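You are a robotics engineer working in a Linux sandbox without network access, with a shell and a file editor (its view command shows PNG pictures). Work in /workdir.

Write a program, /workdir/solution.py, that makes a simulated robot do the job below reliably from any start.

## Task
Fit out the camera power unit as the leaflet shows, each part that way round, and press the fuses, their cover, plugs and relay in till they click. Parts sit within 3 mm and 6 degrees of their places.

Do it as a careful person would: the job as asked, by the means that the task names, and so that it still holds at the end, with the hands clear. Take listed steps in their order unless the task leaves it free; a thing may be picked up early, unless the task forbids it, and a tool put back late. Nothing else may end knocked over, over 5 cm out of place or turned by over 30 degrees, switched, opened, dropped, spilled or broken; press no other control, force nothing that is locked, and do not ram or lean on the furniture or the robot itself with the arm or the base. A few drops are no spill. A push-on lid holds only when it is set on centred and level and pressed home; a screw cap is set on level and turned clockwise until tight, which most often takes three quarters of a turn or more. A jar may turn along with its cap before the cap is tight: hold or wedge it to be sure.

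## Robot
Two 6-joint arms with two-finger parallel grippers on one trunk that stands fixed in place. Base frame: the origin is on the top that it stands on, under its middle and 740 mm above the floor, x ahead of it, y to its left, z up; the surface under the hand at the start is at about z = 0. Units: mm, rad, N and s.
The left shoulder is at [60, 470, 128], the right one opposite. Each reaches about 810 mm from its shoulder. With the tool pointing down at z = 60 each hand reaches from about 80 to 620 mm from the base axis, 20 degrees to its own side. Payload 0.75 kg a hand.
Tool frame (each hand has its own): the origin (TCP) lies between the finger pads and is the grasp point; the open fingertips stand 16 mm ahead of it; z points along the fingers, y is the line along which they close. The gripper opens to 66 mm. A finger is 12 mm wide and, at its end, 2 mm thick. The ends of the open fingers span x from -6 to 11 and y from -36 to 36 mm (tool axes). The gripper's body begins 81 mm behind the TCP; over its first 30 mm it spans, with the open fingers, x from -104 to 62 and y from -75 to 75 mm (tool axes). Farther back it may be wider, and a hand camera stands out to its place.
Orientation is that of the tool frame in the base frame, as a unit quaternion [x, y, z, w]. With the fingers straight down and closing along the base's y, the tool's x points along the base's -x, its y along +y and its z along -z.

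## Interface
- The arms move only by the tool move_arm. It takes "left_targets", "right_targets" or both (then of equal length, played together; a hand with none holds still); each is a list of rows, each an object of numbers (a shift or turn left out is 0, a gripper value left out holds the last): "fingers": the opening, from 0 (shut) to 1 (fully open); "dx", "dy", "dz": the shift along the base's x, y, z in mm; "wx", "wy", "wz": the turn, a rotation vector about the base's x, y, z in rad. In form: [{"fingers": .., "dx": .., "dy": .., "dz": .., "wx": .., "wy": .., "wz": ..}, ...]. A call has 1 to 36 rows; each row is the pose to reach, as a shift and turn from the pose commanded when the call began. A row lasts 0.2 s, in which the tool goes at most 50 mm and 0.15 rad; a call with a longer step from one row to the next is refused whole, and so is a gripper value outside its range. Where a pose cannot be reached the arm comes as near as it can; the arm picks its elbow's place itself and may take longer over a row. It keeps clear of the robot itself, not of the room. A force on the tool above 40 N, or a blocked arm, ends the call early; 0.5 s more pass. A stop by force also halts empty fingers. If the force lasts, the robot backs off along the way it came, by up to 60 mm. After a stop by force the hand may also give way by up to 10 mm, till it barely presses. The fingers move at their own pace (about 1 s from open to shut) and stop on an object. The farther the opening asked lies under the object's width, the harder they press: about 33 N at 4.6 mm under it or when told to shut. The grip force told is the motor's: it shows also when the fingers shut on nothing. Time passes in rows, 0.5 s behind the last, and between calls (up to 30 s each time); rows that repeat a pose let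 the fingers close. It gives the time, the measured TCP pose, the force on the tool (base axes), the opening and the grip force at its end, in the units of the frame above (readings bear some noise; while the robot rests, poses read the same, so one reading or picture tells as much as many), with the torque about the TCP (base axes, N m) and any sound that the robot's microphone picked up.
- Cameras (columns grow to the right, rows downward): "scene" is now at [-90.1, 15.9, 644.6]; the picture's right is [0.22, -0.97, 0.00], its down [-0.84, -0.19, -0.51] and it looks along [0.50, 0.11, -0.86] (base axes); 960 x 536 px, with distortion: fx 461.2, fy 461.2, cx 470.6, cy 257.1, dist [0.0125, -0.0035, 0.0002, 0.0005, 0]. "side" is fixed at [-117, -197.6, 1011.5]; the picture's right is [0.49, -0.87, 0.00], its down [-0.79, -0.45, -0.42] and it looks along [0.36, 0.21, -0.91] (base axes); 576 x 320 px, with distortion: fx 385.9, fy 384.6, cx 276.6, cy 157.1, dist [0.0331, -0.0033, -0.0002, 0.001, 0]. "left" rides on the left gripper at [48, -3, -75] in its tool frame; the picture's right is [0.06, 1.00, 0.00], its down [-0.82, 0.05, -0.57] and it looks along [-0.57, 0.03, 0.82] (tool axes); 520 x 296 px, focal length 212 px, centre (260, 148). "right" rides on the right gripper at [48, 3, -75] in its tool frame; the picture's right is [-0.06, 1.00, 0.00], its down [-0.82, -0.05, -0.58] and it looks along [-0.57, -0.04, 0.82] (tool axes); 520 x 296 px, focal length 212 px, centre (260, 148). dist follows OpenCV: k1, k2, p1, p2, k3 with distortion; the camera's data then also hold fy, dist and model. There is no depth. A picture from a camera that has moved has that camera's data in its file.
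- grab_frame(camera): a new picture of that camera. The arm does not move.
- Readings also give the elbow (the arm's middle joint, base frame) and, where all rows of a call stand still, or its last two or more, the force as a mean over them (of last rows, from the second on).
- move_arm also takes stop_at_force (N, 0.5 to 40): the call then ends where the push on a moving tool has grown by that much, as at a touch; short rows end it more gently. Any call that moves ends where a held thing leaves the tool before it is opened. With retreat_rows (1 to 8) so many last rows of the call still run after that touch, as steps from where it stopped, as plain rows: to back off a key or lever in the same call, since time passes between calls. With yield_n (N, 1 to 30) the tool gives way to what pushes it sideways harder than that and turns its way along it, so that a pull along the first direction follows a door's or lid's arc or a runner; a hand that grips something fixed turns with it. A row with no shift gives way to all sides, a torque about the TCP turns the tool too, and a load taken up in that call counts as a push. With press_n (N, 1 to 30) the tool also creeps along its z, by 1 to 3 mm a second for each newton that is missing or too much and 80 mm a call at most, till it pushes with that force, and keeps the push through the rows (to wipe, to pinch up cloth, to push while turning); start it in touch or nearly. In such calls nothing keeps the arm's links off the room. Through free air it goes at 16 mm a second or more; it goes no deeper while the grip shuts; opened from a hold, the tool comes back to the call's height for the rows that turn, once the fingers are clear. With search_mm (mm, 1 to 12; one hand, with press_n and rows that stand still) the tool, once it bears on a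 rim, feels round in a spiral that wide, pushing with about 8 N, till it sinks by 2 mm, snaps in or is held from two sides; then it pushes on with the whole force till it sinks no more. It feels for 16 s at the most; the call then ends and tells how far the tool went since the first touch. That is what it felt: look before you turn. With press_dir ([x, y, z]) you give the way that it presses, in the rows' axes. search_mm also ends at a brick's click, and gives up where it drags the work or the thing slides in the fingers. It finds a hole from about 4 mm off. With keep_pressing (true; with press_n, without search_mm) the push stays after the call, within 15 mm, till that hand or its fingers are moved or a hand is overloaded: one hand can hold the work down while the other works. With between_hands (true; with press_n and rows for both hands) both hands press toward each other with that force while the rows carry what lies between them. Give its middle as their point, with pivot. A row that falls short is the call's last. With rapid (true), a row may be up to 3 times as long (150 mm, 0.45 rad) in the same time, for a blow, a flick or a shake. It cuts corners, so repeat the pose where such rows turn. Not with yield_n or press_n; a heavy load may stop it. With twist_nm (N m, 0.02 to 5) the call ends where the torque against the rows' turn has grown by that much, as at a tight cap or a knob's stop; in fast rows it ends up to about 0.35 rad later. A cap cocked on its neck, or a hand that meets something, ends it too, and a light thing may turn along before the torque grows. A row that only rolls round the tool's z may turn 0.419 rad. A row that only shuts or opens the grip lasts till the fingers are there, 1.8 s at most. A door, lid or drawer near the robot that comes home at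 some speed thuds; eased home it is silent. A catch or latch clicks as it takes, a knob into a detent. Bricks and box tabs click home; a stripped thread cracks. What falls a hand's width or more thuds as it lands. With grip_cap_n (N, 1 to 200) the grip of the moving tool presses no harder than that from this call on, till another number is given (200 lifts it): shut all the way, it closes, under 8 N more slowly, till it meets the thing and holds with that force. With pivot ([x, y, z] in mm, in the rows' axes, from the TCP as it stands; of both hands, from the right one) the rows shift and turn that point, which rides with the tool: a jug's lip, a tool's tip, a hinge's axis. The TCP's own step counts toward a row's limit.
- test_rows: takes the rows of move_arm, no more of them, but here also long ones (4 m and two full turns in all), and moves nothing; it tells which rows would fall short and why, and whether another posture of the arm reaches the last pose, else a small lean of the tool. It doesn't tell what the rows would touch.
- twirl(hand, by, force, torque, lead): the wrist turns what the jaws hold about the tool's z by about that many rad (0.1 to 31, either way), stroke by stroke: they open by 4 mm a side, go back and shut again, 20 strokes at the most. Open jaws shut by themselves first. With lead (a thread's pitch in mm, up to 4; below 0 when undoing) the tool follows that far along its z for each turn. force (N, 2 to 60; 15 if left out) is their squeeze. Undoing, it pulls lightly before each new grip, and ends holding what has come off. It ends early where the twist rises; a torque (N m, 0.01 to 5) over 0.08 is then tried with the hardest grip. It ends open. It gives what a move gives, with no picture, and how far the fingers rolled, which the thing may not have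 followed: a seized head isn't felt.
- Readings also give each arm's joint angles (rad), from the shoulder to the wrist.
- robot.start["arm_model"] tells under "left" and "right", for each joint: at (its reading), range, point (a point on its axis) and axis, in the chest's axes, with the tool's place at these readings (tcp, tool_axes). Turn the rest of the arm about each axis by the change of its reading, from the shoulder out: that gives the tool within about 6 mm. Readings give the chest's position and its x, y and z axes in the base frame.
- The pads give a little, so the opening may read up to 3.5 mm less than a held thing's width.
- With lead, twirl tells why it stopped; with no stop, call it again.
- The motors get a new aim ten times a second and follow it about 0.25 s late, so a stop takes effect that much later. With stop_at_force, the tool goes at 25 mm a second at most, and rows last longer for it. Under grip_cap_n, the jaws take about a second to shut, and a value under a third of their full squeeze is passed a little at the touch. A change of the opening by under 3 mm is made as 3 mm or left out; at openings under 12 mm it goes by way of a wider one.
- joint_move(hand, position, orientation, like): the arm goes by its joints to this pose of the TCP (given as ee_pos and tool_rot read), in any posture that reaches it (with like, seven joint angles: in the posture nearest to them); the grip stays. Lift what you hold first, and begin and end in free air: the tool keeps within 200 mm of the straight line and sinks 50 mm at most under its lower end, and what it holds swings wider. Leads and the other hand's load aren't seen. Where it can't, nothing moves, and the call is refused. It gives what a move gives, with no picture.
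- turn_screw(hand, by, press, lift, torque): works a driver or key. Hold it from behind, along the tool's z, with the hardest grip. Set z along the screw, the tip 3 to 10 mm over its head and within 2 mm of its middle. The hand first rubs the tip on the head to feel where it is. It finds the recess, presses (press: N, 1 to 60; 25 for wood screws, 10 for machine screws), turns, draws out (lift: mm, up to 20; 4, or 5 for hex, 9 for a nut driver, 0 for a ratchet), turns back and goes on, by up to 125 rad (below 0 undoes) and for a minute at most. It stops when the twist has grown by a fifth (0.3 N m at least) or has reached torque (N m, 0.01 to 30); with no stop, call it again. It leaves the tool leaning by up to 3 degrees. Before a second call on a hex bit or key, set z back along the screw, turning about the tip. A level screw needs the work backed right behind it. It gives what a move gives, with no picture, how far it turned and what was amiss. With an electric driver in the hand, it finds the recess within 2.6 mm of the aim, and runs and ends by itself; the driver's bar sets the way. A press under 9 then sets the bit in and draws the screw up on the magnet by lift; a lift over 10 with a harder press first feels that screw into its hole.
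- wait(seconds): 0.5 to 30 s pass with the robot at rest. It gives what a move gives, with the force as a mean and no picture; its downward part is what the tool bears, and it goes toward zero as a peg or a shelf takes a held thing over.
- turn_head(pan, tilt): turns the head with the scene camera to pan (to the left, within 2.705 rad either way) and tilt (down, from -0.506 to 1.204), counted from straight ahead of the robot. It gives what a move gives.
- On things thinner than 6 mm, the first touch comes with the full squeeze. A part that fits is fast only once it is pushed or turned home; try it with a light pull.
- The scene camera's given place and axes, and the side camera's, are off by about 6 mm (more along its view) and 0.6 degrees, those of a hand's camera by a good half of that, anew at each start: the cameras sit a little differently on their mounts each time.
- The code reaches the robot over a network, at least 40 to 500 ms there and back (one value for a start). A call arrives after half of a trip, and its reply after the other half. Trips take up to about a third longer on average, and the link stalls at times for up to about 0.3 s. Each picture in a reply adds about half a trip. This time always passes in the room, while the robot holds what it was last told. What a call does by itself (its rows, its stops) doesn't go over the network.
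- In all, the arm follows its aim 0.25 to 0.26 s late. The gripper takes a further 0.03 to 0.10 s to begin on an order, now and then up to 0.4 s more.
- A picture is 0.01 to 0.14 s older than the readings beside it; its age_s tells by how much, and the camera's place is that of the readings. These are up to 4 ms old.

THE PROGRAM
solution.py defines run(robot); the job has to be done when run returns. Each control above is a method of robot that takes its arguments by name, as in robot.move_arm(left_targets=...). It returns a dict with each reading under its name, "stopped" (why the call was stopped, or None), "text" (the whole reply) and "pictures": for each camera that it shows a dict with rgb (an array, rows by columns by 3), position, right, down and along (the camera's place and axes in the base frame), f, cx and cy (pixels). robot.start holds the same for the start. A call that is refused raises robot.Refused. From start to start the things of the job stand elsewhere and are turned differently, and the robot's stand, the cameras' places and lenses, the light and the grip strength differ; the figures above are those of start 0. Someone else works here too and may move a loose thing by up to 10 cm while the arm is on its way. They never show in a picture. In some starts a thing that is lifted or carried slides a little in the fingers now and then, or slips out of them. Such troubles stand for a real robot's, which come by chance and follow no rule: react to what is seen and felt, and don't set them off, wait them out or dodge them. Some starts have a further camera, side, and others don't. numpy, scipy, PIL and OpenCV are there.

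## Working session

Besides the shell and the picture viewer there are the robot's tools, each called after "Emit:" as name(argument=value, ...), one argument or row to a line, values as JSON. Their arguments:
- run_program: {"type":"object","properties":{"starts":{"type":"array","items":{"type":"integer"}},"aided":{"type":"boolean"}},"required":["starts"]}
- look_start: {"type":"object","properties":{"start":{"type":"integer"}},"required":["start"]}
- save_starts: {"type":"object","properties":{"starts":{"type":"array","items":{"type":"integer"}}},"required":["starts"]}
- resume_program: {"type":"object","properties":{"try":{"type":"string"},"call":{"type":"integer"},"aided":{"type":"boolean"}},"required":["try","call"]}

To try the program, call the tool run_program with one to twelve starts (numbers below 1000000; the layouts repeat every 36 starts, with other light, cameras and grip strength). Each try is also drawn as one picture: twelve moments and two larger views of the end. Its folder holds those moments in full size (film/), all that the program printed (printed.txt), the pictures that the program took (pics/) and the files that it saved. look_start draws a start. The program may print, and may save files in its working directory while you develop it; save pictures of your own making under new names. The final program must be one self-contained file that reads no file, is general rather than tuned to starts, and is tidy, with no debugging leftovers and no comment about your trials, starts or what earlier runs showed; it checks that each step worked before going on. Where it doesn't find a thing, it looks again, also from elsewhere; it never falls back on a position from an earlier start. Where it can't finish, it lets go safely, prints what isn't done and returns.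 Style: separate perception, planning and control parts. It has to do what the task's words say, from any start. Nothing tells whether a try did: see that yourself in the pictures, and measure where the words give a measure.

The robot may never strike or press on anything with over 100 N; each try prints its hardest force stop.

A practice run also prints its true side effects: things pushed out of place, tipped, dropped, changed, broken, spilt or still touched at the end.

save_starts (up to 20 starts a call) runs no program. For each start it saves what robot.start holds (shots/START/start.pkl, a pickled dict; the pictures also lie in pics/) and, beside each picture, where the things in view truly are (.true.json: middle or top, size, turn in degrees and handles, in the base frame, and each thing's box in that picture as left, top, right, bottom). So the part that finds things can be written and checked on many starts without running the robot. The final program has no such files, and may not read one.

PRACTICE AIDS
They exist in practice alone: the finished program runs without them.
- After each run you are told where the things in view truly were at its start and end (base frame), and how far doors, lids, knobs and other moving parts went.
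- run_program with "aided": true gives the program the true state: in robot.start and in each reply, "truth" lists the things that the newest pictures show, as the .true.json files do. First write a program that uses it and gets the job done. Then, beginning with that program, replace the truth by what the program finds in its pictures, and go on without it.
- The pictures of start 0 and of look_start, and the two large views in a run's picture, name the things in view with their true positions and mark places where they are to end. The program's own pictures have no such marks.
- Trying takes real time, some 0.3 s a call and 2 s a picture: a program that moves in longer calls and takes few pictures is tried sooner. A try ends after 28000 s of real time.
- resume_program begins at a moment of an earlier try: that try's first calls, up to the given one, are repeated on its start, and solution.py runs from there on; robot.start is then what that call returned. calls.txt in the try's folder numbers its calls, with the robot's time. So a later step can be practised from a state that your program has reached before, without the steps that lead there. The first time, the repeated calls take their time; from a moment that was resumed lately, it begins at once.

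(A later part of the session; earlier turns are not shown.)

View /workdir/view/m0.png

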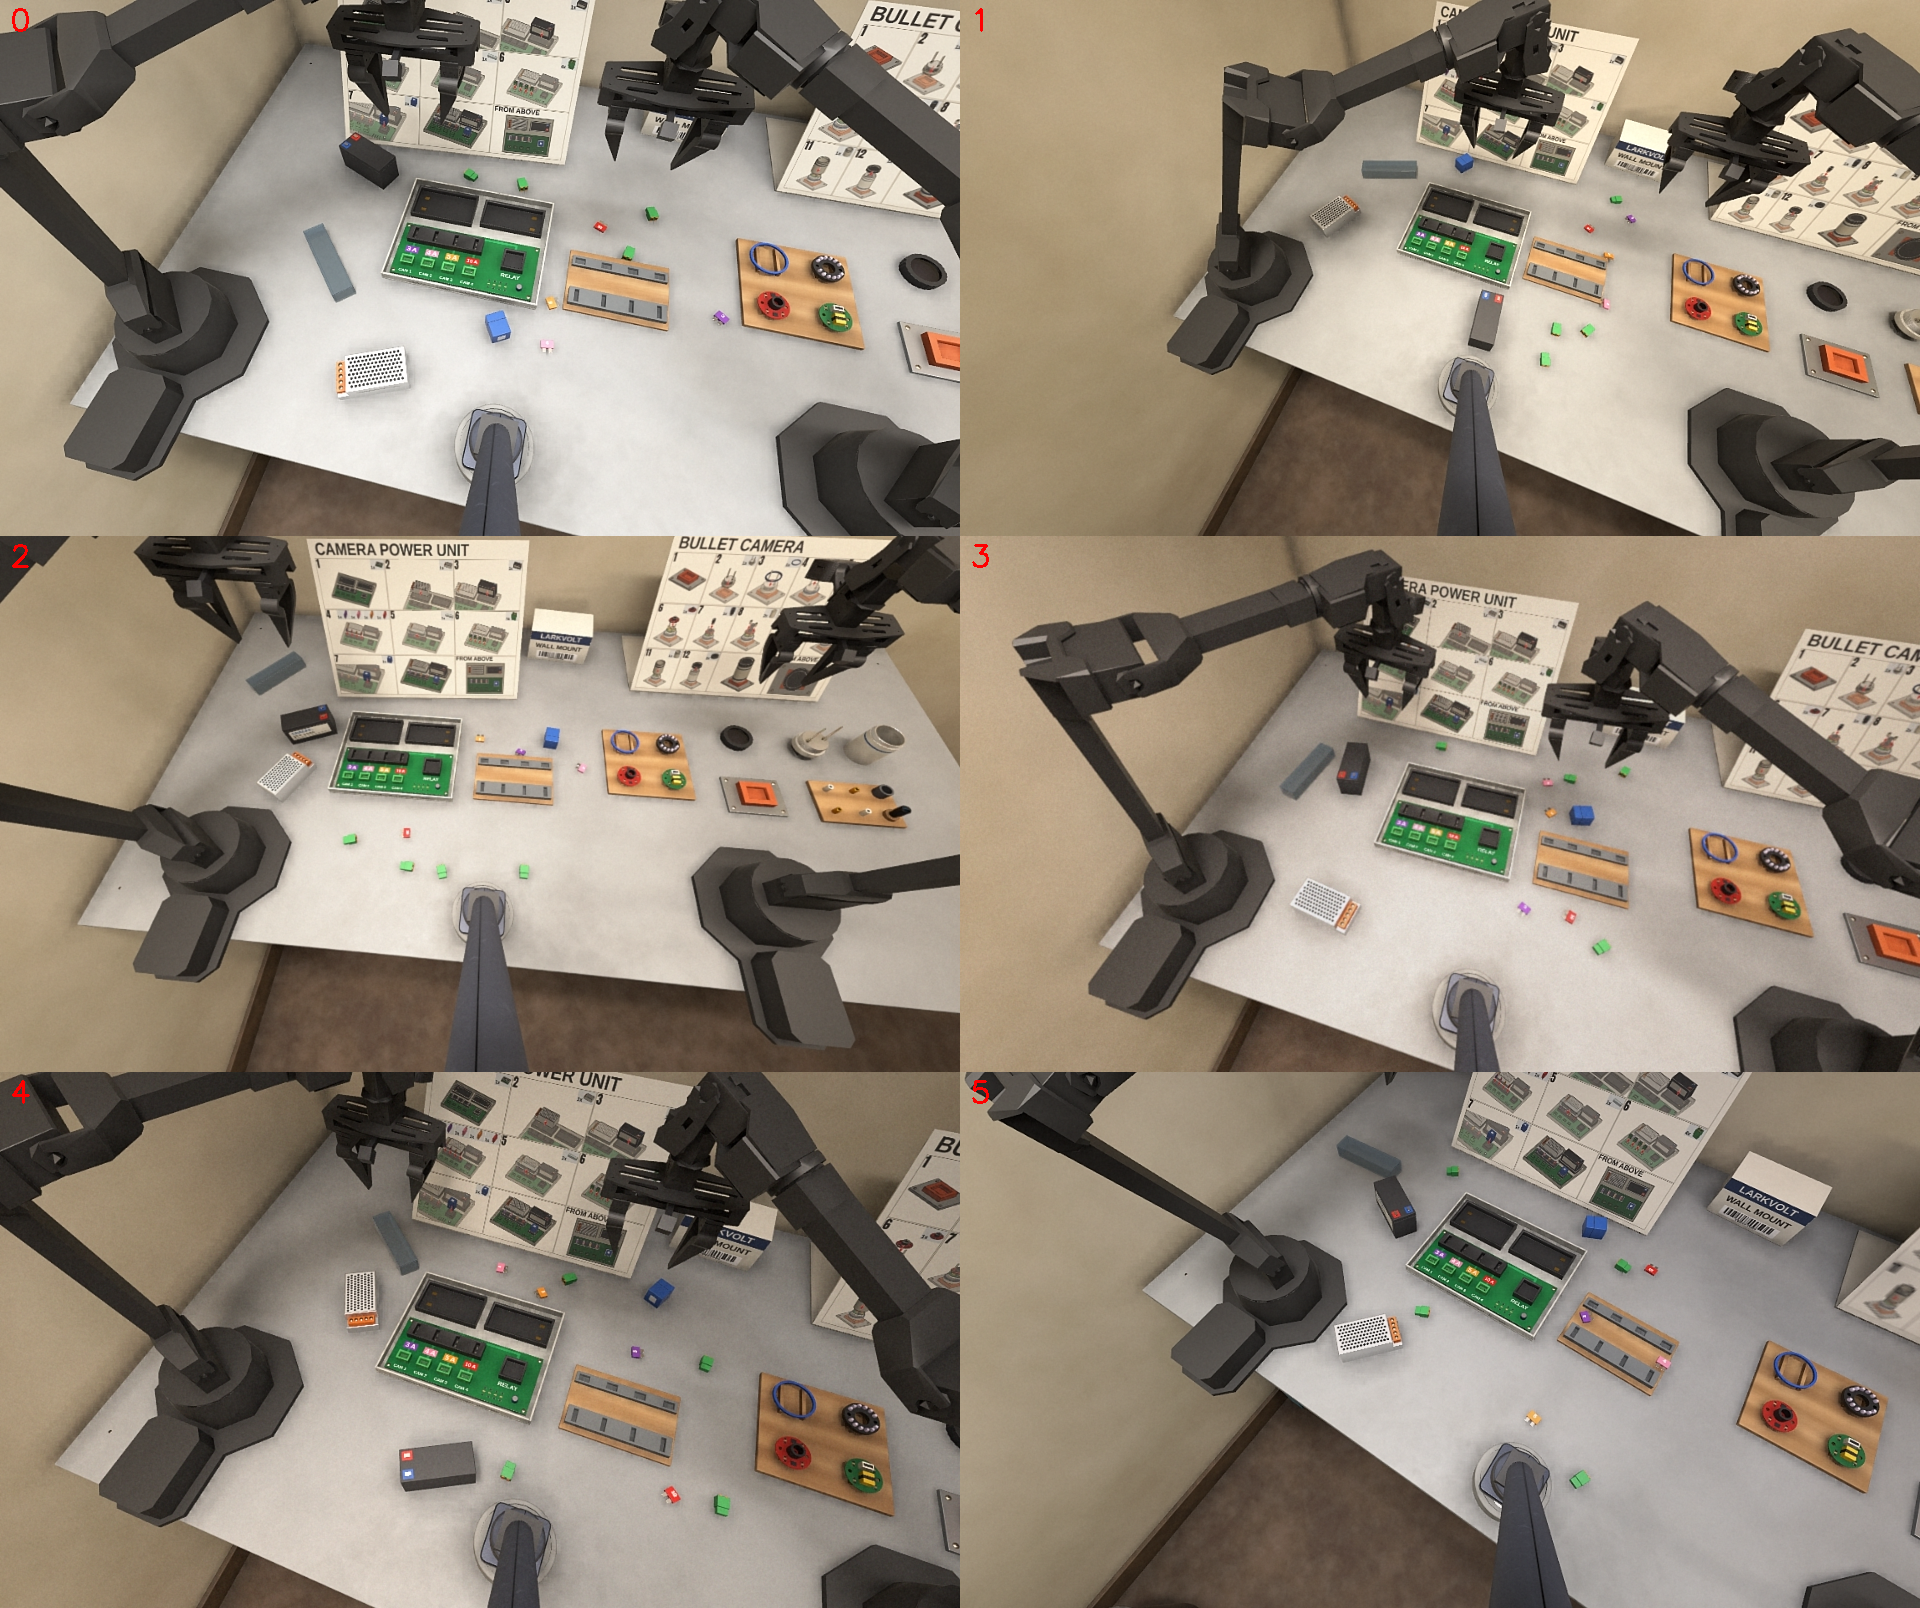

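```bash
cd /workdir; cat > /workdir/truthlib.py <<'E'
import json,glob
def things(s):
    out=[]
    for f in sorted(glob.glob(f'/workdir/shots/{s}/pics/*.true.json')):
        for t in json.load(open(f))['things']:
            if not any(u['name']==t['name'] and u['centre']==t['centre'] for u in out): out.append(t)
    return out
E
python3 -c "
from truthlib import *
import pickle
for s in range(36):
    T=things(s)
    st=pickle.load(open(f'shots/{s}/start.pkl','rb'))
    g=lambda n:[(tuple(int(v) for v in t['centre']),int(t['yaw']),t['tilt']) for t in T if n in t['name']]
    print(s,'side' in st['pictures'],'ch',g('chassis'),'stand',g('fuse stand'),'leaf',g('leaflet'))
print()
for s in range(36):
    for t in things(s):
        if ('fuse' in t['name'] and t['name'] not in('fuse stand','fuse cover') and (t['tilt']!=90 or t['centre'][2]!=3)) or ('plug' in t['name'] and (t['tilt']!=90 or t['centre'][2]!=6)) or ('relay' in t['name'] and (t['tilt']!=90 or t['centre'][2]!=14)) or (t['name'] in('fuse cover','supply module','backup battery') and (t['tilt']!=0 or t['foot_top_z'][0]!=0)): print(s,t['name'],t['centre'],t['yaw'],t['tilt'],t['foot_top_z'])
import collections
print(collections.Counter((t['name'],tuple(t['size'])) for s in range(36) for t in things(s)))
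"
python3 - <<'E'
import sys; sys.path.insert(0,'/workdir')
from truthlib import *
import cv2,numpy as np
im=np.full((800,1300,3),255,np.uint8)
col={'supply':(0,128,255),'battery':(0,0,0),'plug':(0,180,0),'relay':(255,0,0),'cover':(180,150,100),'stand':(0,200,200),'chassis':(128,128,128),'leaflet':(200,200,200),' fuse':(0,0,255)}
P=lambda x,y:(int(750-y),int(700-x))
for s in range(36):
  for t in things(s):
    for k,c in col.items():
      if k in t['name']:
        cv2.circle(im,P(*t['centre'][:2]),4,c,-1)
for y in(470,-470,0): cv2.circle(im,P(60 if y else 0,y),50,(0,0,0),1)
for x in range(0,700,100): cv2.line(im,P(x,750),P(x,-550),(220,220,220),1); cv2.putText(im,str(x),P(x,740),0,.4,(0,0,0))
for y in range(-500,800,100): cv2.line(im,P(-100,y),P(700,y),(220,220,220),1); cv2.putText(im,str(y),P(-80,y),0,.4,(0,0,0))
cv2.imwrite('/workdir/view/scatter.png',im)
E
```

```text
0 True ch [((313, 100, 11), -90, 0)] stand [((278, -145, 8), -90, 0)] leaf [((594, 185, 133), -85, 0)]
1 True ch [((313, 100, 11), -90, 0)] stand [((302, -126, 8), -91, 0)] leaf []
2 True ch [] stand [] leaf []
3 True ch [((313, 100, 11), -90, 0)] stand [((278, -145, 8), -90, 0)] leaf [((617, 177, 133), -91, 0)]
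4 True ch [((263, 150, 11), -90, 0)] stand [((228, -95, 8), -90, 0)] leaf [((577, 146, 133), -90, 0)]
5 True ch [] stand [] leaf []
6 True ch [((313, 100, 11), -90, 0)] stand [((278, -145, 8), -90, 0)] leaf []
7 True ch [((313, 100, 11), -90, 0)] stand [((258, -150, 8), -88, 0)] leaf []
8 True ch [((313, 100, 11), -90, 0)] stand [((278, -145, 8), -90, 0)] leaf []
9 True ch [((313, 100, 11), -90, 0)] stand [((278, -145, 8), -90, 0)] leaf [((631, 93, 133), -89, 0)]
10 True ch [((313, 100, 11), -90, 0)] stand [((278, -145, 8), -90, 0)] leaf [((637, 100, 133), -90, 0)]
11 True ch [((313, 100, 11), -90, 0)] stand [((278, -145, 8), -90, 0)] leaf [((613, 93, 133), -92, 0)]
12 True ch [((313, 100, 11), -90, 0)] stand [((307, -134, 8), -77, 0)] leaf [((637, 100, 133), -90, 0)]
13 True ch [((313, 100, 11), -90, 0)] stand [((315, -131, 8), -92, 0)] leaf []
14 True ch [((313, 100, 11), -90, 0)] stand [((294, -139, 8), -95, 0)] leaf [((637, 100, 133), -90, 0)]
15 True ch [((313, 100, 11), -90, 0)] stand [((278, -145, 8), -90, 0)] leaf [((614, 86, 133), -88, 0)]
16 True ch [((313, 100, 11), -90, 0)] stand [((278, -145, 8), -90, 0)] leaf [((606, 156, 133), -91, 0)]
17 True ch [((313, 100, 11), -90, 0)] stand [((278, -145, 8), -90, 0)] leaf [((628, 115, 133), -91, 0)]
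18 True ch [((313, 100, 11), -90, 0)] stand [((281, -140, 8), -95, 0)] leaf [((637, 100, 133), -90, 0)]
19 True ch [((313, 100, 11), -90, 0)] stand [((278, -145, 8), -90, 0)] leaf [((637, 100, 133), -90, 0)]
20 True ch [((313, 100, 11), -90, 0)] stand [((391, -178, 8), -101, 0)] leaf [((624, 78, 133), -88, 0)]
21 True ch [((313, 150, 11), -90, 0)] stand [((278, -95, 8), -90, 0)] leaf []
22 True ch [((313, 100, 11), -90, 0)] stand [((278, -145, 8), -90, 0)] leaf [((624, 66, 133), -90, 0)]
23 True ch [((313, 100, 11), -90, 0)] stand [((272, -151, 8), -89, 0)] leaf []
24 True ch [((313, 100, 11), -90, 0)] stand [((296, -142, 8), -90, 0)] leaf [((632, 84, 133), -91, 0)]
25 True ch [((313, 100, 11), -90, 0)] stand [] leaf []
26 True ch [((313, 100, 11), -90, 0)] stand [((278, -145, 8), -90, 0)] leaf [((637, 100, 133), -90, 0)]
27 True ch [((313, 100, 11), -90, 0)] stand [((312, -133, 8), -87, 0)] leaf [((629, 153, 133), -88, 0)]
28 True ch [] stand [] leaf [((637, -620, 133), -90, 0)]
29 True ch [((313, 100, 11), -90, 0)] stand [((278, -145, 8), -90, 0)] leaf [((634, 81, 133), -89, 0)]
30 True ch [((313, 100, 11), -90, 0)] stand [((278, -145, 8), -90, 0)] leaf [((637, 100, 133), -90, 0)]
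31 True ch [] stand [] leaf [((587, -570, 133), -90, 0)]
32 True ch [((313, 100, 11), -90, 0)] stand [((278, -145, 8), -90, 0)] leaf [((637, 100, 133), -90, 0)]
33 True ch [] stand [] leaf [((587, -520, 133), -90, 0)]
34 True ch [((313, 100, 11), -90, 0)] stand [((278, -145, 8), -90, 0)] leaf [((637, 100, 133), -90, 0)]
35 True ch [((263, 150, 11), -90, 0)] stand [((299, -79, 8), -93, 0)] leaf [((587, 150, 133), -90, 0)]

1 pink fuse [249.0, -210.0, 6.0] -84.0 110 [0.0, 11.0]
1 orange fuse [361.0, -206.0, 6.0] 1.0 110 [0.0, 11.0]
2 purple fuse [340.0, -56.0, 6.0] 20.0 100 [0.0, 13.0]
5 purple fuse [298.0, 21.0, 9.0] -48.0 90 [6.0, 11.0]
5 pink fuse [286.0, -111.0, 9.0] -175.0 90 [6.0, 11.0]
7 output plug [265.0, -96.0, 12.0] 70.0 90 [6.0, 18.0]
11 orange fuse [277.0, -186.0, 9.0] -155.0 90 [6.0, 11.0]
12 purple fuse [299.0, -64.0, 9.0] 26.0 90 [6.0, 11.0]
13 output plug [381.0, -59.0, 9.0] 69.0 102 [0.0, 17.0]
14 orange fuse [358.0, -64.0, 7.0] -4.0 83 [-1.0, 15.0]
18 orange fuse [341.0, -148.0, 6.0] -8.0 109 [0.0, 11.0]
20 orange fuse [451.0, -134.0, 9.0] -53.0 90 [6.0, 11.0]
21 output plug [347.0, -23.0, 8.0] -119.0 75 [-2.0, 18.0]
23 orange fuse [329.0, -175.0, 8.0] 1.0 110 [0.0, 16.0]
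23 output plug [272.0, -91.0, 12.0] -14.0 90 [6.0, 18.0]
24 output plug [359.0, -110.0, 9.0] 28.0 90 [0.0, 18.0]
27 pink fuse [370.0, -108.0, 6.0] 3.0 110 [0.0, 11.0]
27 red fuse [322.0, -189.0, 9.0] 167.0 90 [6.0, 11.0]
28 output plug [311.0, -167.0, 12.0] 6.0 90 [6.0, 18.0]
31 orange fuse [232.0, -169.0, 9.0] -118.0 90 [6.0, 11.0]
35 output plug [310.0, -14.0, 12.0] 80.0 90 [6.0, 18.0]
Counter({('output plug', (16.0, 12.0, 23.0)): 144, ('supply module', (99.0, 52.0, 34.0)): 36, ('backup battery', (97.0, 43.0, 52.0)): 36, ('purple fuse', (5.0, 19.0, 19.0)): 36, ('pink fuse', (5.0, 19.0, 19.0)): 36, ('orange fuse', (5.0, 19.0, 19.0)): 36, ('red fuse', (5.0, 19.0, 19.0)): 36, ('blue relay', (28.0, 28.0, 36.0)): 36, ('fuse cover', (133.0, 34.0, 28.0)): 36, ('power unit chassis', (250.0, 200.0, 23.0)): 31, ('fuse stand', (160.0, 110.0, 15.0)): 30, ('leaflet', (420.0, 193.0, 265.0)): 26, ('sensor board', (46.0, 46.0, 14.0)): 22, ('sealing ring', (58.0, 58.0, 4.0)): 18, ('diode ring', (46.0, 46.0, 6.0)): 6, ('power board', (46.0, 46.0, 11.0)): 5, ('tail cap', (58.0, 58.0, 77.0)): 4, ('ribbed parts board', (170.0, 160.0, 16.0)): 2})
```

View /workdir/view/scatter.png

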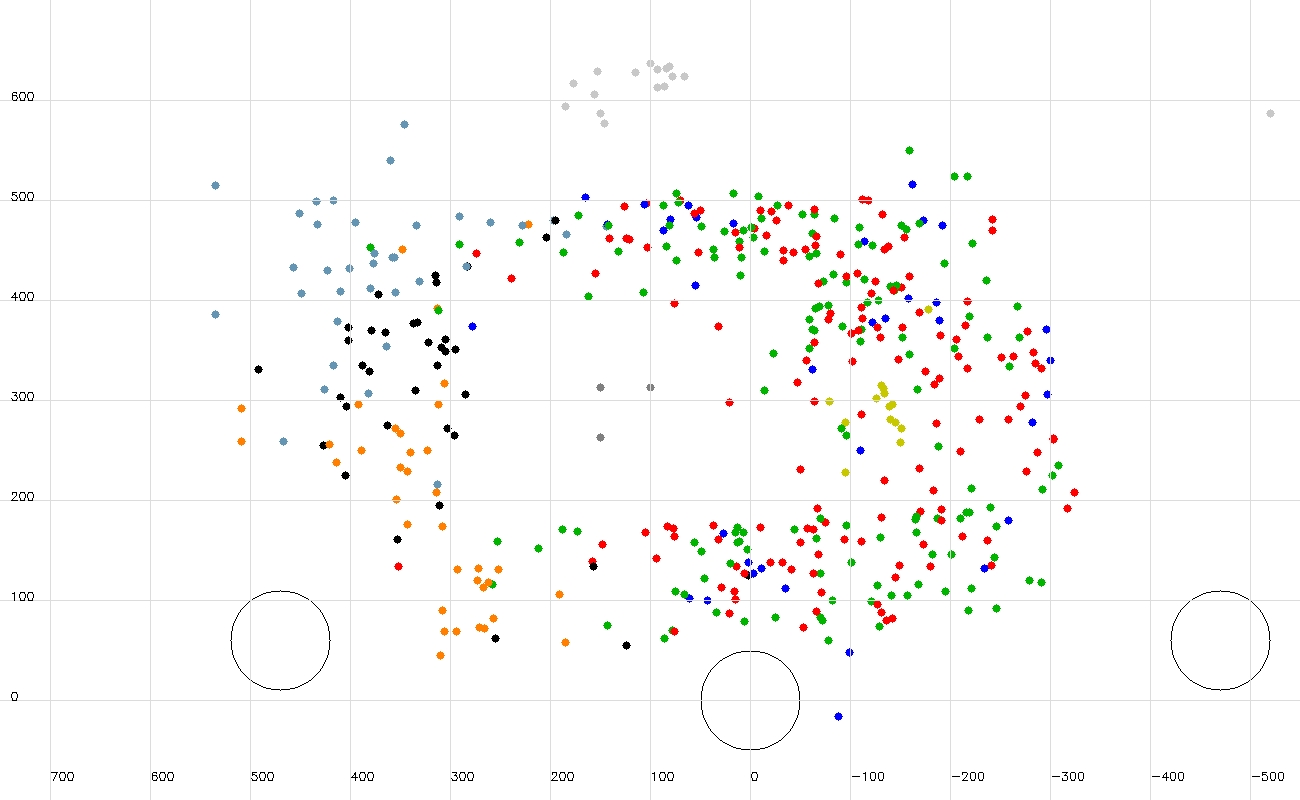

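Emit:
look_start(
  start=2,
)

```text
clock: 0.0
left_ee_pos: [276.6, 314.5, 329.3]
left_tool_rot: [-0.001, 1.0, 0.003, -0.003]
left_wrist_force: [0.4, -0.7, 0.3]
left_ft_torque: [0.02, 0.03, -0.03]
left_finger_gap: 66.0
left_finger_force: 0.1
left_joint angles: [0.623, -0.25, 0.0, 1.496, 0.0, 1.902, 0.623]
left_elbow: [47.1, 480.0, 433.1]
right_ee_pos: [395.9, -469.8, 204.7]
right_tool_rot: [-0.003, 1.0, -0.001, -0.005]
right_wrist_force: [-0.2, -0.8, 0.8]
right_ft_torque: [0.06, -0.01, 0.01]
right_finger_gap: 66.0
right_finger_force: 0.1
right_joint angles: [0.002, -0.068, 0.0, 1.728, -0.002, 1.491, -0.003]
right_elbow: [99.2, -470.0, 431.2]
chest position: [-0.3, -0.0, 127.8]
chest axes: [[1.0, 0.0, 0.0], [0.0, 1.0, 0.0], [0.0, 0.0, 1.0]]
head pan, tilt: [0.093, 1.079]
pictures: runs/003_start2/pics/000_scene.png, runs/003_start2/pics/000_right.png, runs/003_start2/pics/000_left.png, runs/003_start2/pics/000_side.png
```

View /workdir/runs/003_start2/pics/000_scene.png

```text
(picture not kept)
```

```bash
cd /workdir; mkdir -p dev; cat > dev/ex_base.py <<'E'
import numpy as np, cv2, time, pickle, os, sys
from scipy.spatial.transform import Rotation as Rot
np.set_printoptions(precision=2, suppress=True, linewidth=200)
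DOWN=np.array([[-1.,0,0],[0,1,0],[0,0,-1]])
def rz(a): return Rot.from_rotvec([0,0,a]).as_matrix()
def ry(a): return Rot.from_rotvec([0,a,0]).as_matrix()
def rx(a): return Rot.from_rotvec([a,0,0]).as_matrix()
D=np.pi/180
class Ex:
    def __init__(s,robot):
        s.r=robot; s.last=robot.start; s.n=0; s.log=[]
        s.cmd={h:s.pose(h) for h in('left','right')}
    def pose(s,h): return np.array(s.last[h+'_ee_pos']),Rot.from_quat(s.last[h+'_tool_rot']).as_matrix()
    def go(s,h,p,R,fingers=None,step=35,astep=.11,hold=1,**kw):
        p=np.array(p,float)
        while True:
            p0,R0=s.cmd[h]; d=p-p0; w=Rot.from_matrix(R@R0.T).as_rotvec()
            n=int(max(1,np.ceil(max(np.linalg.norm(d)/step,np.linalg.norm(w)/astep))))
            m=min(n,36-hold); rows=[]
            for i in list(range(1,m+1))+[m]*hold:
                t=i/n; row=dict(zip(('dx','dy','dz','wx','wy','wz'),map(float,np.r_[d*t,w*t])))
                if fingers is not None: row['fingers']=fingers
                rows.append(row)
            t0=time.time()
            s.last=s.r.move_arm(**{h+'_targets':rows},**kw)
            s.cmd[h]=(p0+d*m/n,Rot.from_rotvec(w*m/n).as_matrix()@R0)
            q,Q=s.pose(h)
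            print('go',h,p,'err',q-s.cmd[h][0],Rot.from_matrix(Q@s.cmd[h][1].T).as_rotvec()/D,'F',s.last[h+'_wrist_force'],'gap',s.last[h+'_finger_gap'],s.last['stopped'],list(s.last['pictures']),'%.1fs'%(time.time()-t0),'clock',s.last['clock'])
            if s.last['stopped']: print(s.last['text'][:600]); s.cmd[h]=s.pose(h); break
            if m==n: break
        return s.last
    def snap(s,cam,name):
        t0=time.time()
        r=s.r.grab_frame(camera=cam); pic=r['pictures'][cam]
        cv2.imwrite(f'{name}.png',pic['rgb'][:,:,::-1])
        d={k:v for k,v in r.items() if k!='pictures'}; d['pic']=dict(pic); d['read']={k:v for k,v in s.last.items() if k!='pictures'}
        pickle.dump(d,open(f'{name}.pkl','wb'))
        print('snap',name,'%.1fs'%(time.time()-t0))
        return pic
E
cat > dev/ex1.py <<'E'
def run(robot):
    print(os.getcwd(), os.listdir('.'), os.path.exists('/workdir/dev'), os.cpu_count())
    print([m for m in dir(robot) if not m.startswith('_')])
    e=Ex(robot)
    r=e.go('right',[300,-300,250],DOWN)
    print(r['text'])
    R=ry(-35*D)@DOWN
    k=0
    for z,x in((215,505),(150,480),(85,455)):
        for y in ((240,100,-40) if k%2==0 else (-40,100,240)):
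            e.go('left',[x,y,z],R); e.snap('left',f'leaf_{z}_{y}')
        k+=1
    e.go('left',[313,100,160],DOWN)
    R=ry(25*D)@DOWN
    for x,y,z in((313,100,130),(270,140,60),(270,40,60),(370,150,70),(370,40,70)):
        e.go('left',[x,y,z],R); e.snap('left',f'ch_{x}_{y}')
    print(robot.grab_frame(camera='left')['text'])
E
cat dev/ex_base.py dev/ex1.py > solution.py; grep -A17 -- '--- 10 ' layouts.txt
```

```text
--- 10 ['scene', 'right', 'left', 'side'] [-0.038, 0.993] [-86.8  -2.8 650.5] [304.0, 288.3, 331.4] [289.7, -0.4, 209.2]
    supply module [451.0, 348.0, 17.0] [99.0, 52.0, 34.0] -28.0 0 
    backup battery [310.0, 335.0, 26.0] [97.0, 43.0, 52.0] 116.0 0 
    purple fuse [382.0, -112.0, 3.0] [5.0, 19.0, 19.0] 133.0 90 
    pink fuse [172.0, 77.0, 3.0] [5.0, 19.0, 19.0] -143.0 90 
    orange fuse [500.0, 70.0, 3.0] [5.0, 19.0, 19.0] 73.0 90 
    red fuse [96.0, -127.0, 3.0] [5.0, 19.0, 19.0] 5.0 90 
    output plug [392.0, -65.0, 6.0] [16.0, 12.0, 23.0] -136.0 90 
    output plug [109.0, 75.0, 6.0] [16.0, 12.0, 23.0] 72.0 90 
    output plug [363.0, -237.0, 6.0] [16.0, 12.0, 23.0] -9.0 90 
    output plug [83.0, -25.0, 6.0] [16.0, 12.0, 23.0] 89.0 90 
    blue relay [477.0, 17.0, 14.0] [28.0, 28.0, 36.0] 135.0 90 
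    fuse cover [480.0, 197.0, 14.0] [133.0, 34.0, 28.0] -104.0 0 
    power unit chassis [313.0, 100.0, 11.0] [250.0, 200.0, 23.0] -90.0 0 
    fuse stand [278.0, -145.0, 8.0] [160.0, 110.0, 15.0] -90.0 0 
    leaflet [637.0, 100.0, 133.0] [420.0, 193.0, 265.0] -90.0 0 
    sensor board [296.0, -376.0, 23.0] [46.0, 46.0, 14.0] -90.0 0 
--- 11 ['scene', 'right', 'left', 'side'] [0.276, 0.962] [-87.5  20.5 652.7] [387.2, 234.7, 211.6] [352.1, -38.7, 208.9]
```

Emit:
run_program(
  starts=[10],
  aided=true,
)

```text
start 10: the program ran to its end; ended at 44 s after 31 calls; force stops 0; side effects: none; picture: runs/004_start10/film.png
truly, at the start (base frame, mm): supply module middle [451.0, 348.0, 17.0], turned -28.0 degrees; backup battery middle [310.0, 335.0, 26.0], turned 116.0 degrees; purple fuse middle [382.0, -112.0, 3.0], turned 133.0 degrees; pink fuse middle [172.0, 77.0, 3.0], turned -143.0 degrees; orange fuse middle [500.0, 70.0, 3.0], turned 73.0 degrees; red fuse middle [96.0, -127.0, 3.0], turned 5.0 degrees; output plug middle [392.0, -65.0, 6.0], turned -136.0 degrees; output plug middle [109.0, 75.0, 6.0], turned 72.0 degrees; output plug middle [363.0, -237.0, 6.0], turned -9.0 degrees; output plug middle [83.0, -25.0, 6.0], turned 89.0 degrees; blue relay middle [477.0, 17.0, 14.0], turned 135.0 degrees; fuse cover middle [480.0, 197.0, 14.0], turned -104.0 degrees; power unit chassis middle [313.0, 100.0, 11.0], turned -90.0 degrees; fuse stand middle [278.0, -145.0, 8.0], turned -90.0 degrees; leaflet middle [637.0, 100.0, 133.0], turned -90.0 degrees; sensor board middle [296.0, -376.0, 23.0], turned -90.0 degrees
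truly, at the end (base frame, mm): supply module middle [451.0, 348.0, 17.0], turned -28.0 degrees; backup battery middle [310.0, 335.0, 26.0], turned 116.0 degrees; purple fuse middle [382.0, -112.0, 3.0], turned 133.0 degrees; pink fuse middle [172.0, 77.0, 3.0], turned -143.0 degrees; orange fuse middle [500.0, 70.0, 3.0], turned 73.0 degrees; red fuse middle [96.0, -127.0, 3.0], turned 5.0 degrees; output plug middle [392.0, -65.0, 6.0], turned -136.0 degrees; output plug middle [109.0, 75.0, 6.0], turned 72.0 degrees; output plug middle [363.0, -237.0, 6.0], turned -9.0 degrees; output plug middle [83.0, -25.0, 6.0], turned 89.0 degrees; blue relay middle [477.0, 17.0, 14.0], turned 135.0 degrees; fuse cover middle [480.0, 197.0, 14.0], turned -104.0 degrees; power unit chassis middle [313.0, 100.0, 11.0], turned -90.0 degrees; sensor board middle [296.0, -376.0, 23.0], turned -90.0 degrees; sealing ring middle [380.0, -376.0, 18.0], turned -90.0 degrees; leaflet middle [637.0, 100.0, 133.0], turned -90.0 degrees
right_ft_torque: [0.16, -0.42, -0.03]
right_finger_gap: 66.1
right_finger_force: 0.0
right_joint angles: [0.609, -0.204, 0.0, 1.707, 0.01, 1.637, 0.614]
right_elbow: [58.2, -471.1, 434.1]
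right joints allow a turn about the tool's z of: [2.443, -3.665]
chest position: [-0.1, 0.0, 128.0]
chest axes: [[1.0, 0.0, 0.0], [0.0, 1.0, 0.0], [0.0, 0.0, 1.0]]
head pan, tilt: [-0.038, 0.993]
go left [505. 240. 215.] err [-3.1 -0.4  1. ] [-0.62 -0.17 -0.32] F [1.1, -1.5, 7.7] gap 66.1 None [] 1.0s clock 5.4
snap leaf_215_240 0.9s
go left [505. 100. 215.] err [-4.3  2.8 -5.6] [ 0.14  0.31 -0.44] F [-16.4, 20.0, -8.9] gap 66.1 None [] 0.9s clock 8.0
snap leaf_215_100 0.6s
go left [505. -40. 215.] err [-2.8 61.7 -1.9] [-0.76 -0.28 -0.24] F [-1.8, 4.4, 2.2] gap 66.1 None [] 0.7s clock 10.4
snap leaf_215_-40 0.6s
go left [480. -40. 150.] err [ -3.   64.6 -29.5] [ 2.1   1.5  -0.18] F [17.5, -24.5, 2.1] gap 66.1 None [] 1.3s clock 12.7
snap leaf_150_-40 0.6s
go left [480. 100. 150.] err [ -3.3  63.6 -16.5] [ 1.12  1.28 -0.13] F [13.5, -16.1, 0.2] gap 66.1 None [] 1.0s clock 15.5
snap leaf_150_100 0.5s
go left [480. 240. 150.] err [ -1.9  63.6 -11.7] [ 0.43  1.28 -0.22] F [14.9, -10.0, 0.0] gap 66.1 None [] 1.2s clock 18.2
snap leaf_150_240 0.5s
go left [455. 240.  85.] err [-2.5 67.9  5.1] [-0.36 -0.38  0.01] F [3.0, -2.1, 7.4] gap 66.1 None [] 0.7s clock 20.4
snap leaf_85_240 0.5s
go left [455. 100.  85.] err [-4.4 68.8 -0.9] [ 0.14 -0.02 -0.44] F [-10.6, 13.0, -0.9] gap 66.1 None [] 0.8s clock 23.1
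snap leaf_85_100 1.0s
go left [455. -40.  85.] err [-3.8 68.3 -3.7] [ 0.14 -0.02 -0.07] F [-13.1, 21.3, -0.9] gap 66.1 None [] 0.9s clock 25.8
snap leaf_85_-40 0.5s
go left [313. 100. 160.] err [ -3.4  60.3 -11.4] [0.92 0.23 0.23] F [11.1, -16.1, -0.2] gap 66.1 None [] 1.1s clock 29.2
go left [313. 100. 130.] err [-7.1 65.7 -0.1] [ 0.05 -0.51  0.22] F [-16.2, 12.4, -4.8] gap 66.1 None [] 1.4s clock 31.2
snap ch_313_100 0.6s
go left [270. 140.  60.] err [-6.  66.1 -6.5] [0.94 0.65 0.03] F [13.4, -12.3, -2.8] gap 66.1 None [] 0.7s clock 33.7
snap ch_270_140 0.5s
go left [270.  40.  60.] err [-4.9 67.   1.4] [ 0.05 -0.51  0.22] F [-11.2, 15.5, -0.8] gap 66.1 None [] 0.8s clock 36.4
snap ch_270_40 1.0s
go left [370. 150.  70.] err [-6.7 62.6 -4.9] [0.07 0.29 0.34] F [-13.4, 8.1, -3.1] gap 66.1 None [] 1.0s clock 39.2
snap ch_370_150 0.6s
go left [370.  40.  70.] err [-3.7 64.2 -2.2] [-0.06 -0.4   0.25] F [-19.3, 18.4, -2.2] gap 66.1 None [] 0.9s clock 42.0
snap ch_370_40 0.9s
taken
```

```bash
cd /workdir/runs/004_start10; ls . pics film; head -c 2500 printed.txt; echo; cat calls.txt | head -8; python3 -c "
import cv2,numpy as np
ims=[[cv2.imread(f'leaf_{z}_{y}.png')[::-1,::-1] for y in (240,100,-40)] for z in (215,150,85)]
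cv2.imwrite('/workdir/view/a.png',cv2.resize(np.vstack([np.hstack(r) for r in ims]),None,fx=1.25,fy=1.25,interpolation=cv2.INTER_CUBIC))
"
```

```text
.:
calls.txt
ch_270_140.pkl
ch_270_140.png
ch_270_40.pkl
ch_270_40.png
ch_313_100.pkl
ch_313_100.png
ch_370_150.pkl
ch_370_150.png
ch_370_40.pkl
ch_370_40.png
film
film.png
leaf_150_-40.pkl
leaf_150_-40.png
leaf_150_100.pkl
leaf_150_100.png
leaf_150_240.pkl
leaf_150_240.png
leaf_215_-40.pkl
leaf_215_-40.png
leaf_215_100.pkl
leaf_215_100.png
leaf_215_240.pkl
leaf_215_240.png
leaf_85_-40.pkl
leaf_85_-40.png
leaf_85_100.pkl
leaf_85_100.png
leaf_85_240.pkl
leaf_85_240.png
pics
printed.txt
solution.py

film:
00_0s.png
01_5s.png
02_5s.png
03_11s.png
04_16s.png
05_23s.png
06_23s.png
07_29s.png
08_36s.png
09_42s.png
10_42s.png
11_44s.png

pics:
000_left.json
000_left.png
000_right.json
000_right.png
000_scene.json
000_scene.png
000_side.json
000_side.png
004_left.json
004_left.png
006_left.json
006_left.png
008_left.json
008_left.png
011_left.json
011_left.png
013_left.json
013_left.png
016_left.json
016_left.png
018_left.json
018_left.png
021_left.json
021_left.png
023_left.json
023_left.png
027_left.json
027_left.png
029_left.json
029_left.png
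032_left.json
032_left.png
034_left.json
034_left.png
037_left.json
037_left.png
038_left.json
038_left.png
/workdir/runs/004_start10 ['.link', 'solution.py', 'printed.txt', 'pics'] True 2
['Refused', 'start']
go right [ 300. -300.  250.] err [2.4 1.7 4.5] [ 0.46  0.23 -0.23] F [10.2, 8.0, 5.4] gap 66.1 None [] 1.1s clock 2.8
clock: 2.8
left_ee_pos: [304.1, 288.2, 331.3]
left_tool_rot: [0.0, 1.0, 0.004, -0.004]
left_wrist_force: [-0.1, -0.7, -0.4]
left_ft_torque: [-0.03, -0.15, 0.03]
left_finger_gap: 66.1
left_finger_force: 0.1
left_joint angles: [0.641, -0.122, 0.0, 1.36, 0.0, 1.915, 0.641]
left_elbow: [78.0, 456.1, 433.0]
right_ee_pos: [302.4, -298.3, 254.5]
right_tool_rot: [0.002, 1.0, 0.004, -0.002]
right_wrist_force: [10.2, 8.0, 5.4]
right_ft_torque: [0.16, -0.42, -0.03]
right_finger_gap: 66.1
right_finger_force: 0.0
right_joint angles: [0.609, -0.204, 0.0, 1.707, 0.01, 1.637, 0.614]
right_elbow: [58.2, -471.1, 434.1]
right joints allow a turn about the tool's z of: [2.443, -3.665]
chest position: [-0.1, 0.0, 128.0]
chest axes: [[1.0, 0.0, 0.0], [0.0, 1.0, 0.0], [0.0, 0.0, 1.0]]
head pan, tilt: [-0.038, 0.993]
go left [505. 240. 215.] err [-3.1 -0.4  1. ] [-0.62 -0.17 -0.32] F [1.1, -1.5, 7.7] gap 66.1 None [] 1.0s clock 5.4
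snap leaf_215_240 0.9s
go left [505. 100. 215.] err [-4.3  2.8 -5.6] [ 0.14  0.31 -0.44] F [-16.4, 20.0, -8.9] gap 66.1 None [] 0.9s clock 8.0
snap leaf_215_100 0.6s
go left [505. -40. 215.] err [-2.8 61.7 -1.9] [-0.76 -0.28 -0.24] F [-1.8, 4.4, 2.2] gap 66.1 None [] 0.7s clock 10.4
snap leaf_215_-40 0.6s
go left [480. -40. 150.] err [ -3.   64.6 -29.5] [ 2.1   1.5  -0.18] F [17.5, -24.5, 2.1] gap 66.1 None [] 1.3s clock 12.7
snap leaf_150_-40 0.6s
go left [480. 100. 150.] err [ -3.3  63.6 -16.5] [ 1.12  1.28 -0.13] F [13.5, -16.1, 0.2] gap 66.1 None [] 1.0s clock 15.5
snap leaf_150_100 0.5s
go left [480. 240. 150.] err [ -1.9  63.6 -11.7] [ 0.43  1.28 -0.22] F [14.9, -10.0, 0.0] gap 66.1 None [] 1.2s clock 18.2
snap leaf_150_240 0.5s
go left [455. 240.  85.] err [-2.5 67.9  5.1] [-0.36 -0.38  0.01] F [3.0, -2.1, 7.4] gap 66.1 None [] 0.7s clock 20.4
snap leaf_85_240 0.5s
go left [455. 100.  85.] err [-4.4 68.8 -0.9] [ 0.14 -0.02 -0.44] F [-10.6, 13.0, -0.9] gap 66.1 None [] 0.8s clock 23.1
snap leaf_85_100 1.0s
go left [455. -40.  85.] err [-3.8 68.3 -3.7] [ 0.14 -0.02 -0.07] F [-13.1, 21.3, -0.9] gap 66.1 None [] 0.9s clock 25.8
snap leaf_85_-40 0.5s
go left [313. 100. 160.] err [ -3.4  60.3 -11.4] [0.92 0.23 0.23] F [11.1, -16.1, -0.2] gap 66.1 None [] 1.1s clock 29.2
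go left [313. 100. 130.] err [-7.1 65.7 -0.1] [ 0.05 -0.51  0.22] 
1 2.8 s move_arm
2 5.4 s move_arm
3 5.8 s grab_frame
4 8.0 s move_arm
5 8.5 s grab_frame
6 10.4 s move_arm
7 10.8 s grab_frame
8 12.7 s move_arm
```

View /workdir/view/a.png

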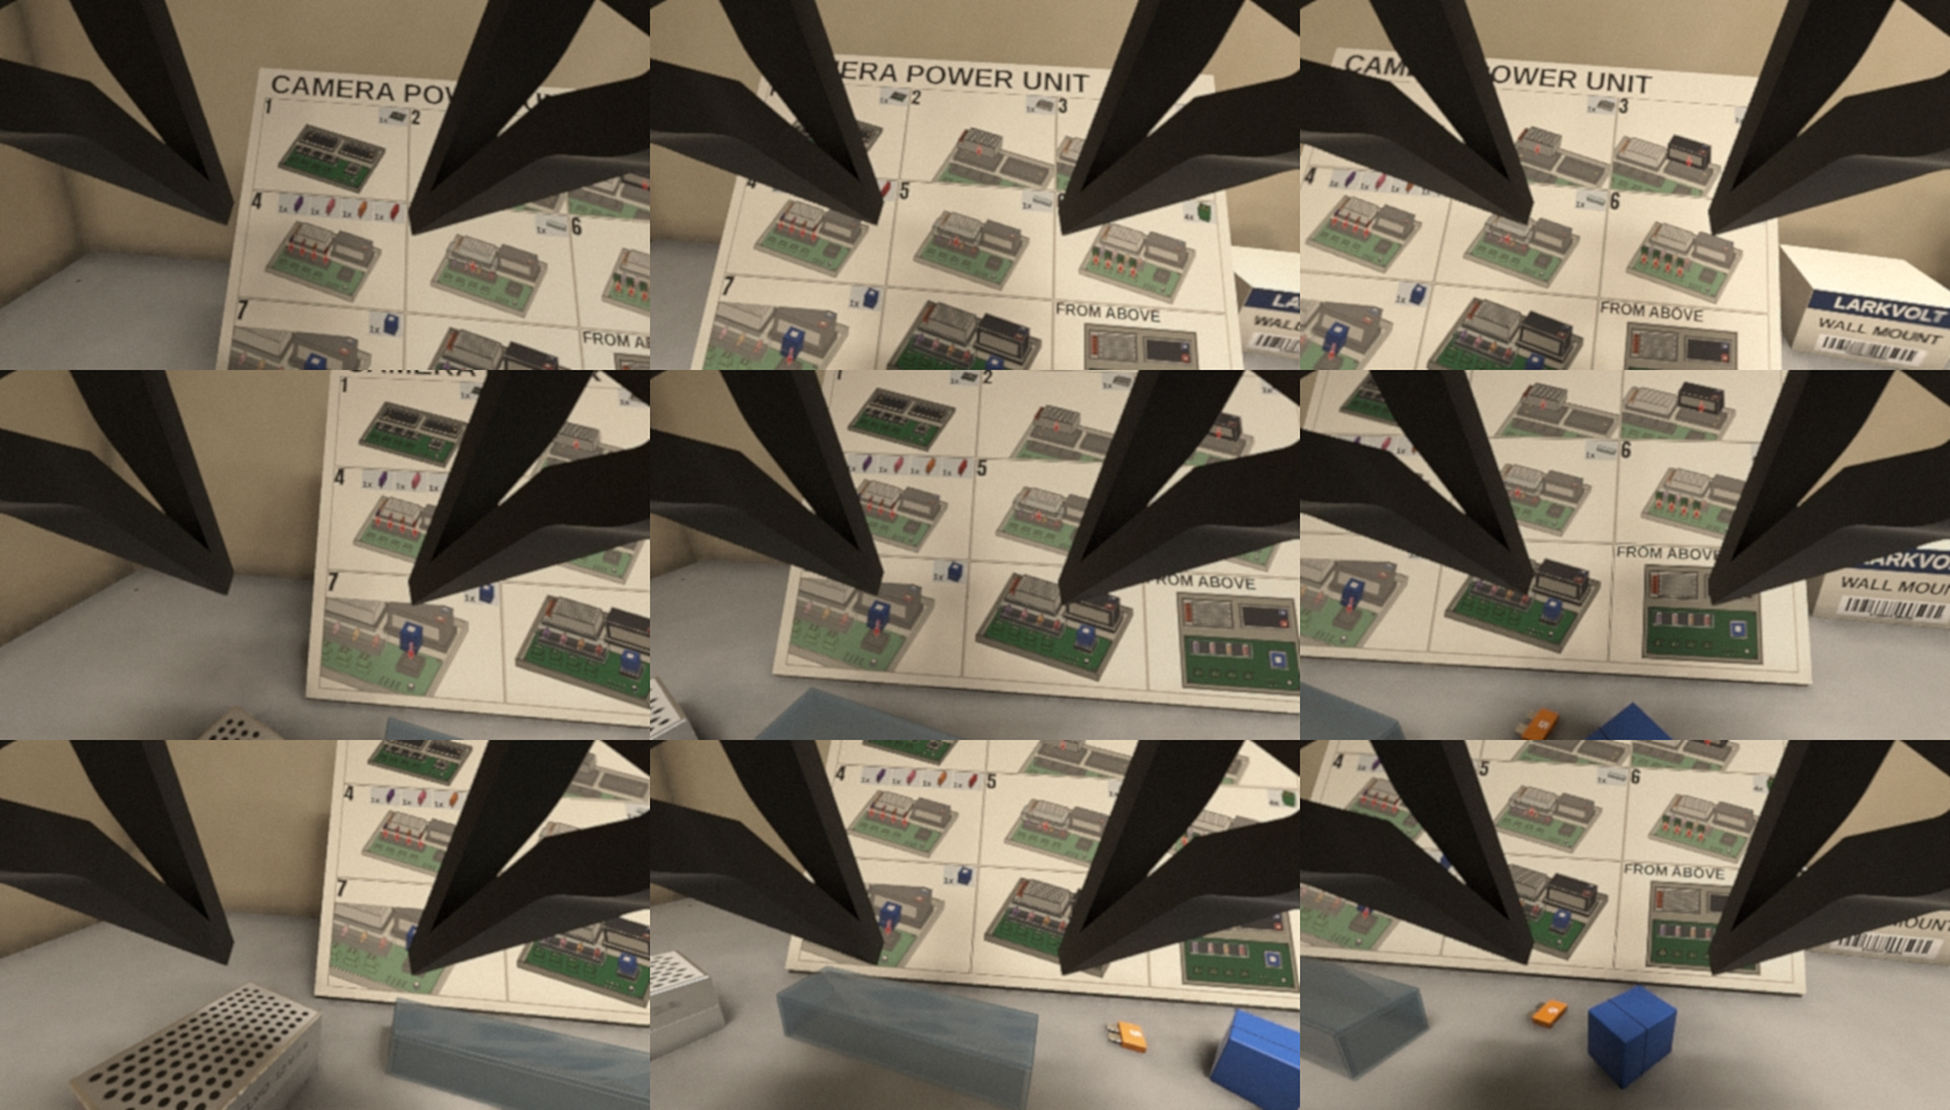

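```bash
cd /workdir; cat > dev/mont.py <<'E'
import cv2,numpy as np,sys
def mont(files,cols=2,scale=1.8,flip=True,out='/workdir/view/a.png',crop=None,labels=None):
    ims=[]
    for i,f in enumerate(files):
        im=cv2.imread(f) if isinstance(f,str) else f
        if flip and im.shape[1]==520: im=im[::-1,::-1]
        if crop: im=im[crop[1]:crop[3],crop[0]:crop[2]]
        im=cv2.resize(im,None,fx=scale,fy=scale,interpolation=cv2.INTER_CUBIC)
        t=labels[i] if labels else (f.split('/')[-1][:-4] if isinstance(f,str) else '')
        cv2.putText(im,t,(5,16),0,.5,(0,255,255),1,cv2.LINE_AA); ims.append(im)
    H=max(i.shape[0] for i in ims); W=max(i.shape[1] for i in ims)
    ims=[np.pad(i,((0,H-i.shape[0]),(0,W-i.shape[1]),(0,0))) for i in ims]
    while len(ims)%cols: ims.append(np.zeros_like(ims[0]))
    cv2.imwrite(out,np.vstack([np.hstack(ims[i:i+cols]) for i in range(0,len(ims),cols)]))
if __name__=='__main__':
    import argparse
    a=argparse.ArgumentParser(); a.add_argument('f',nargs='+'); a.add_argument('-c',type=int,default=2); a.add_argument('-s',type=float,default=1.8); a.add_argument('-n',action='store_true'); a.add_argument('-o',default='/workdir/view/a.png'); a.add_argument('-r',type=int,nargs=4)
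    a=a.parse_args(); mont(a.f,a.c,a.s,not a.n,a.o,a.r)
E
python3 dev/mont.py runs/004_start10/ch_{313_100,270_40,370_40,270_140}.png
```

```text
(no output)
```

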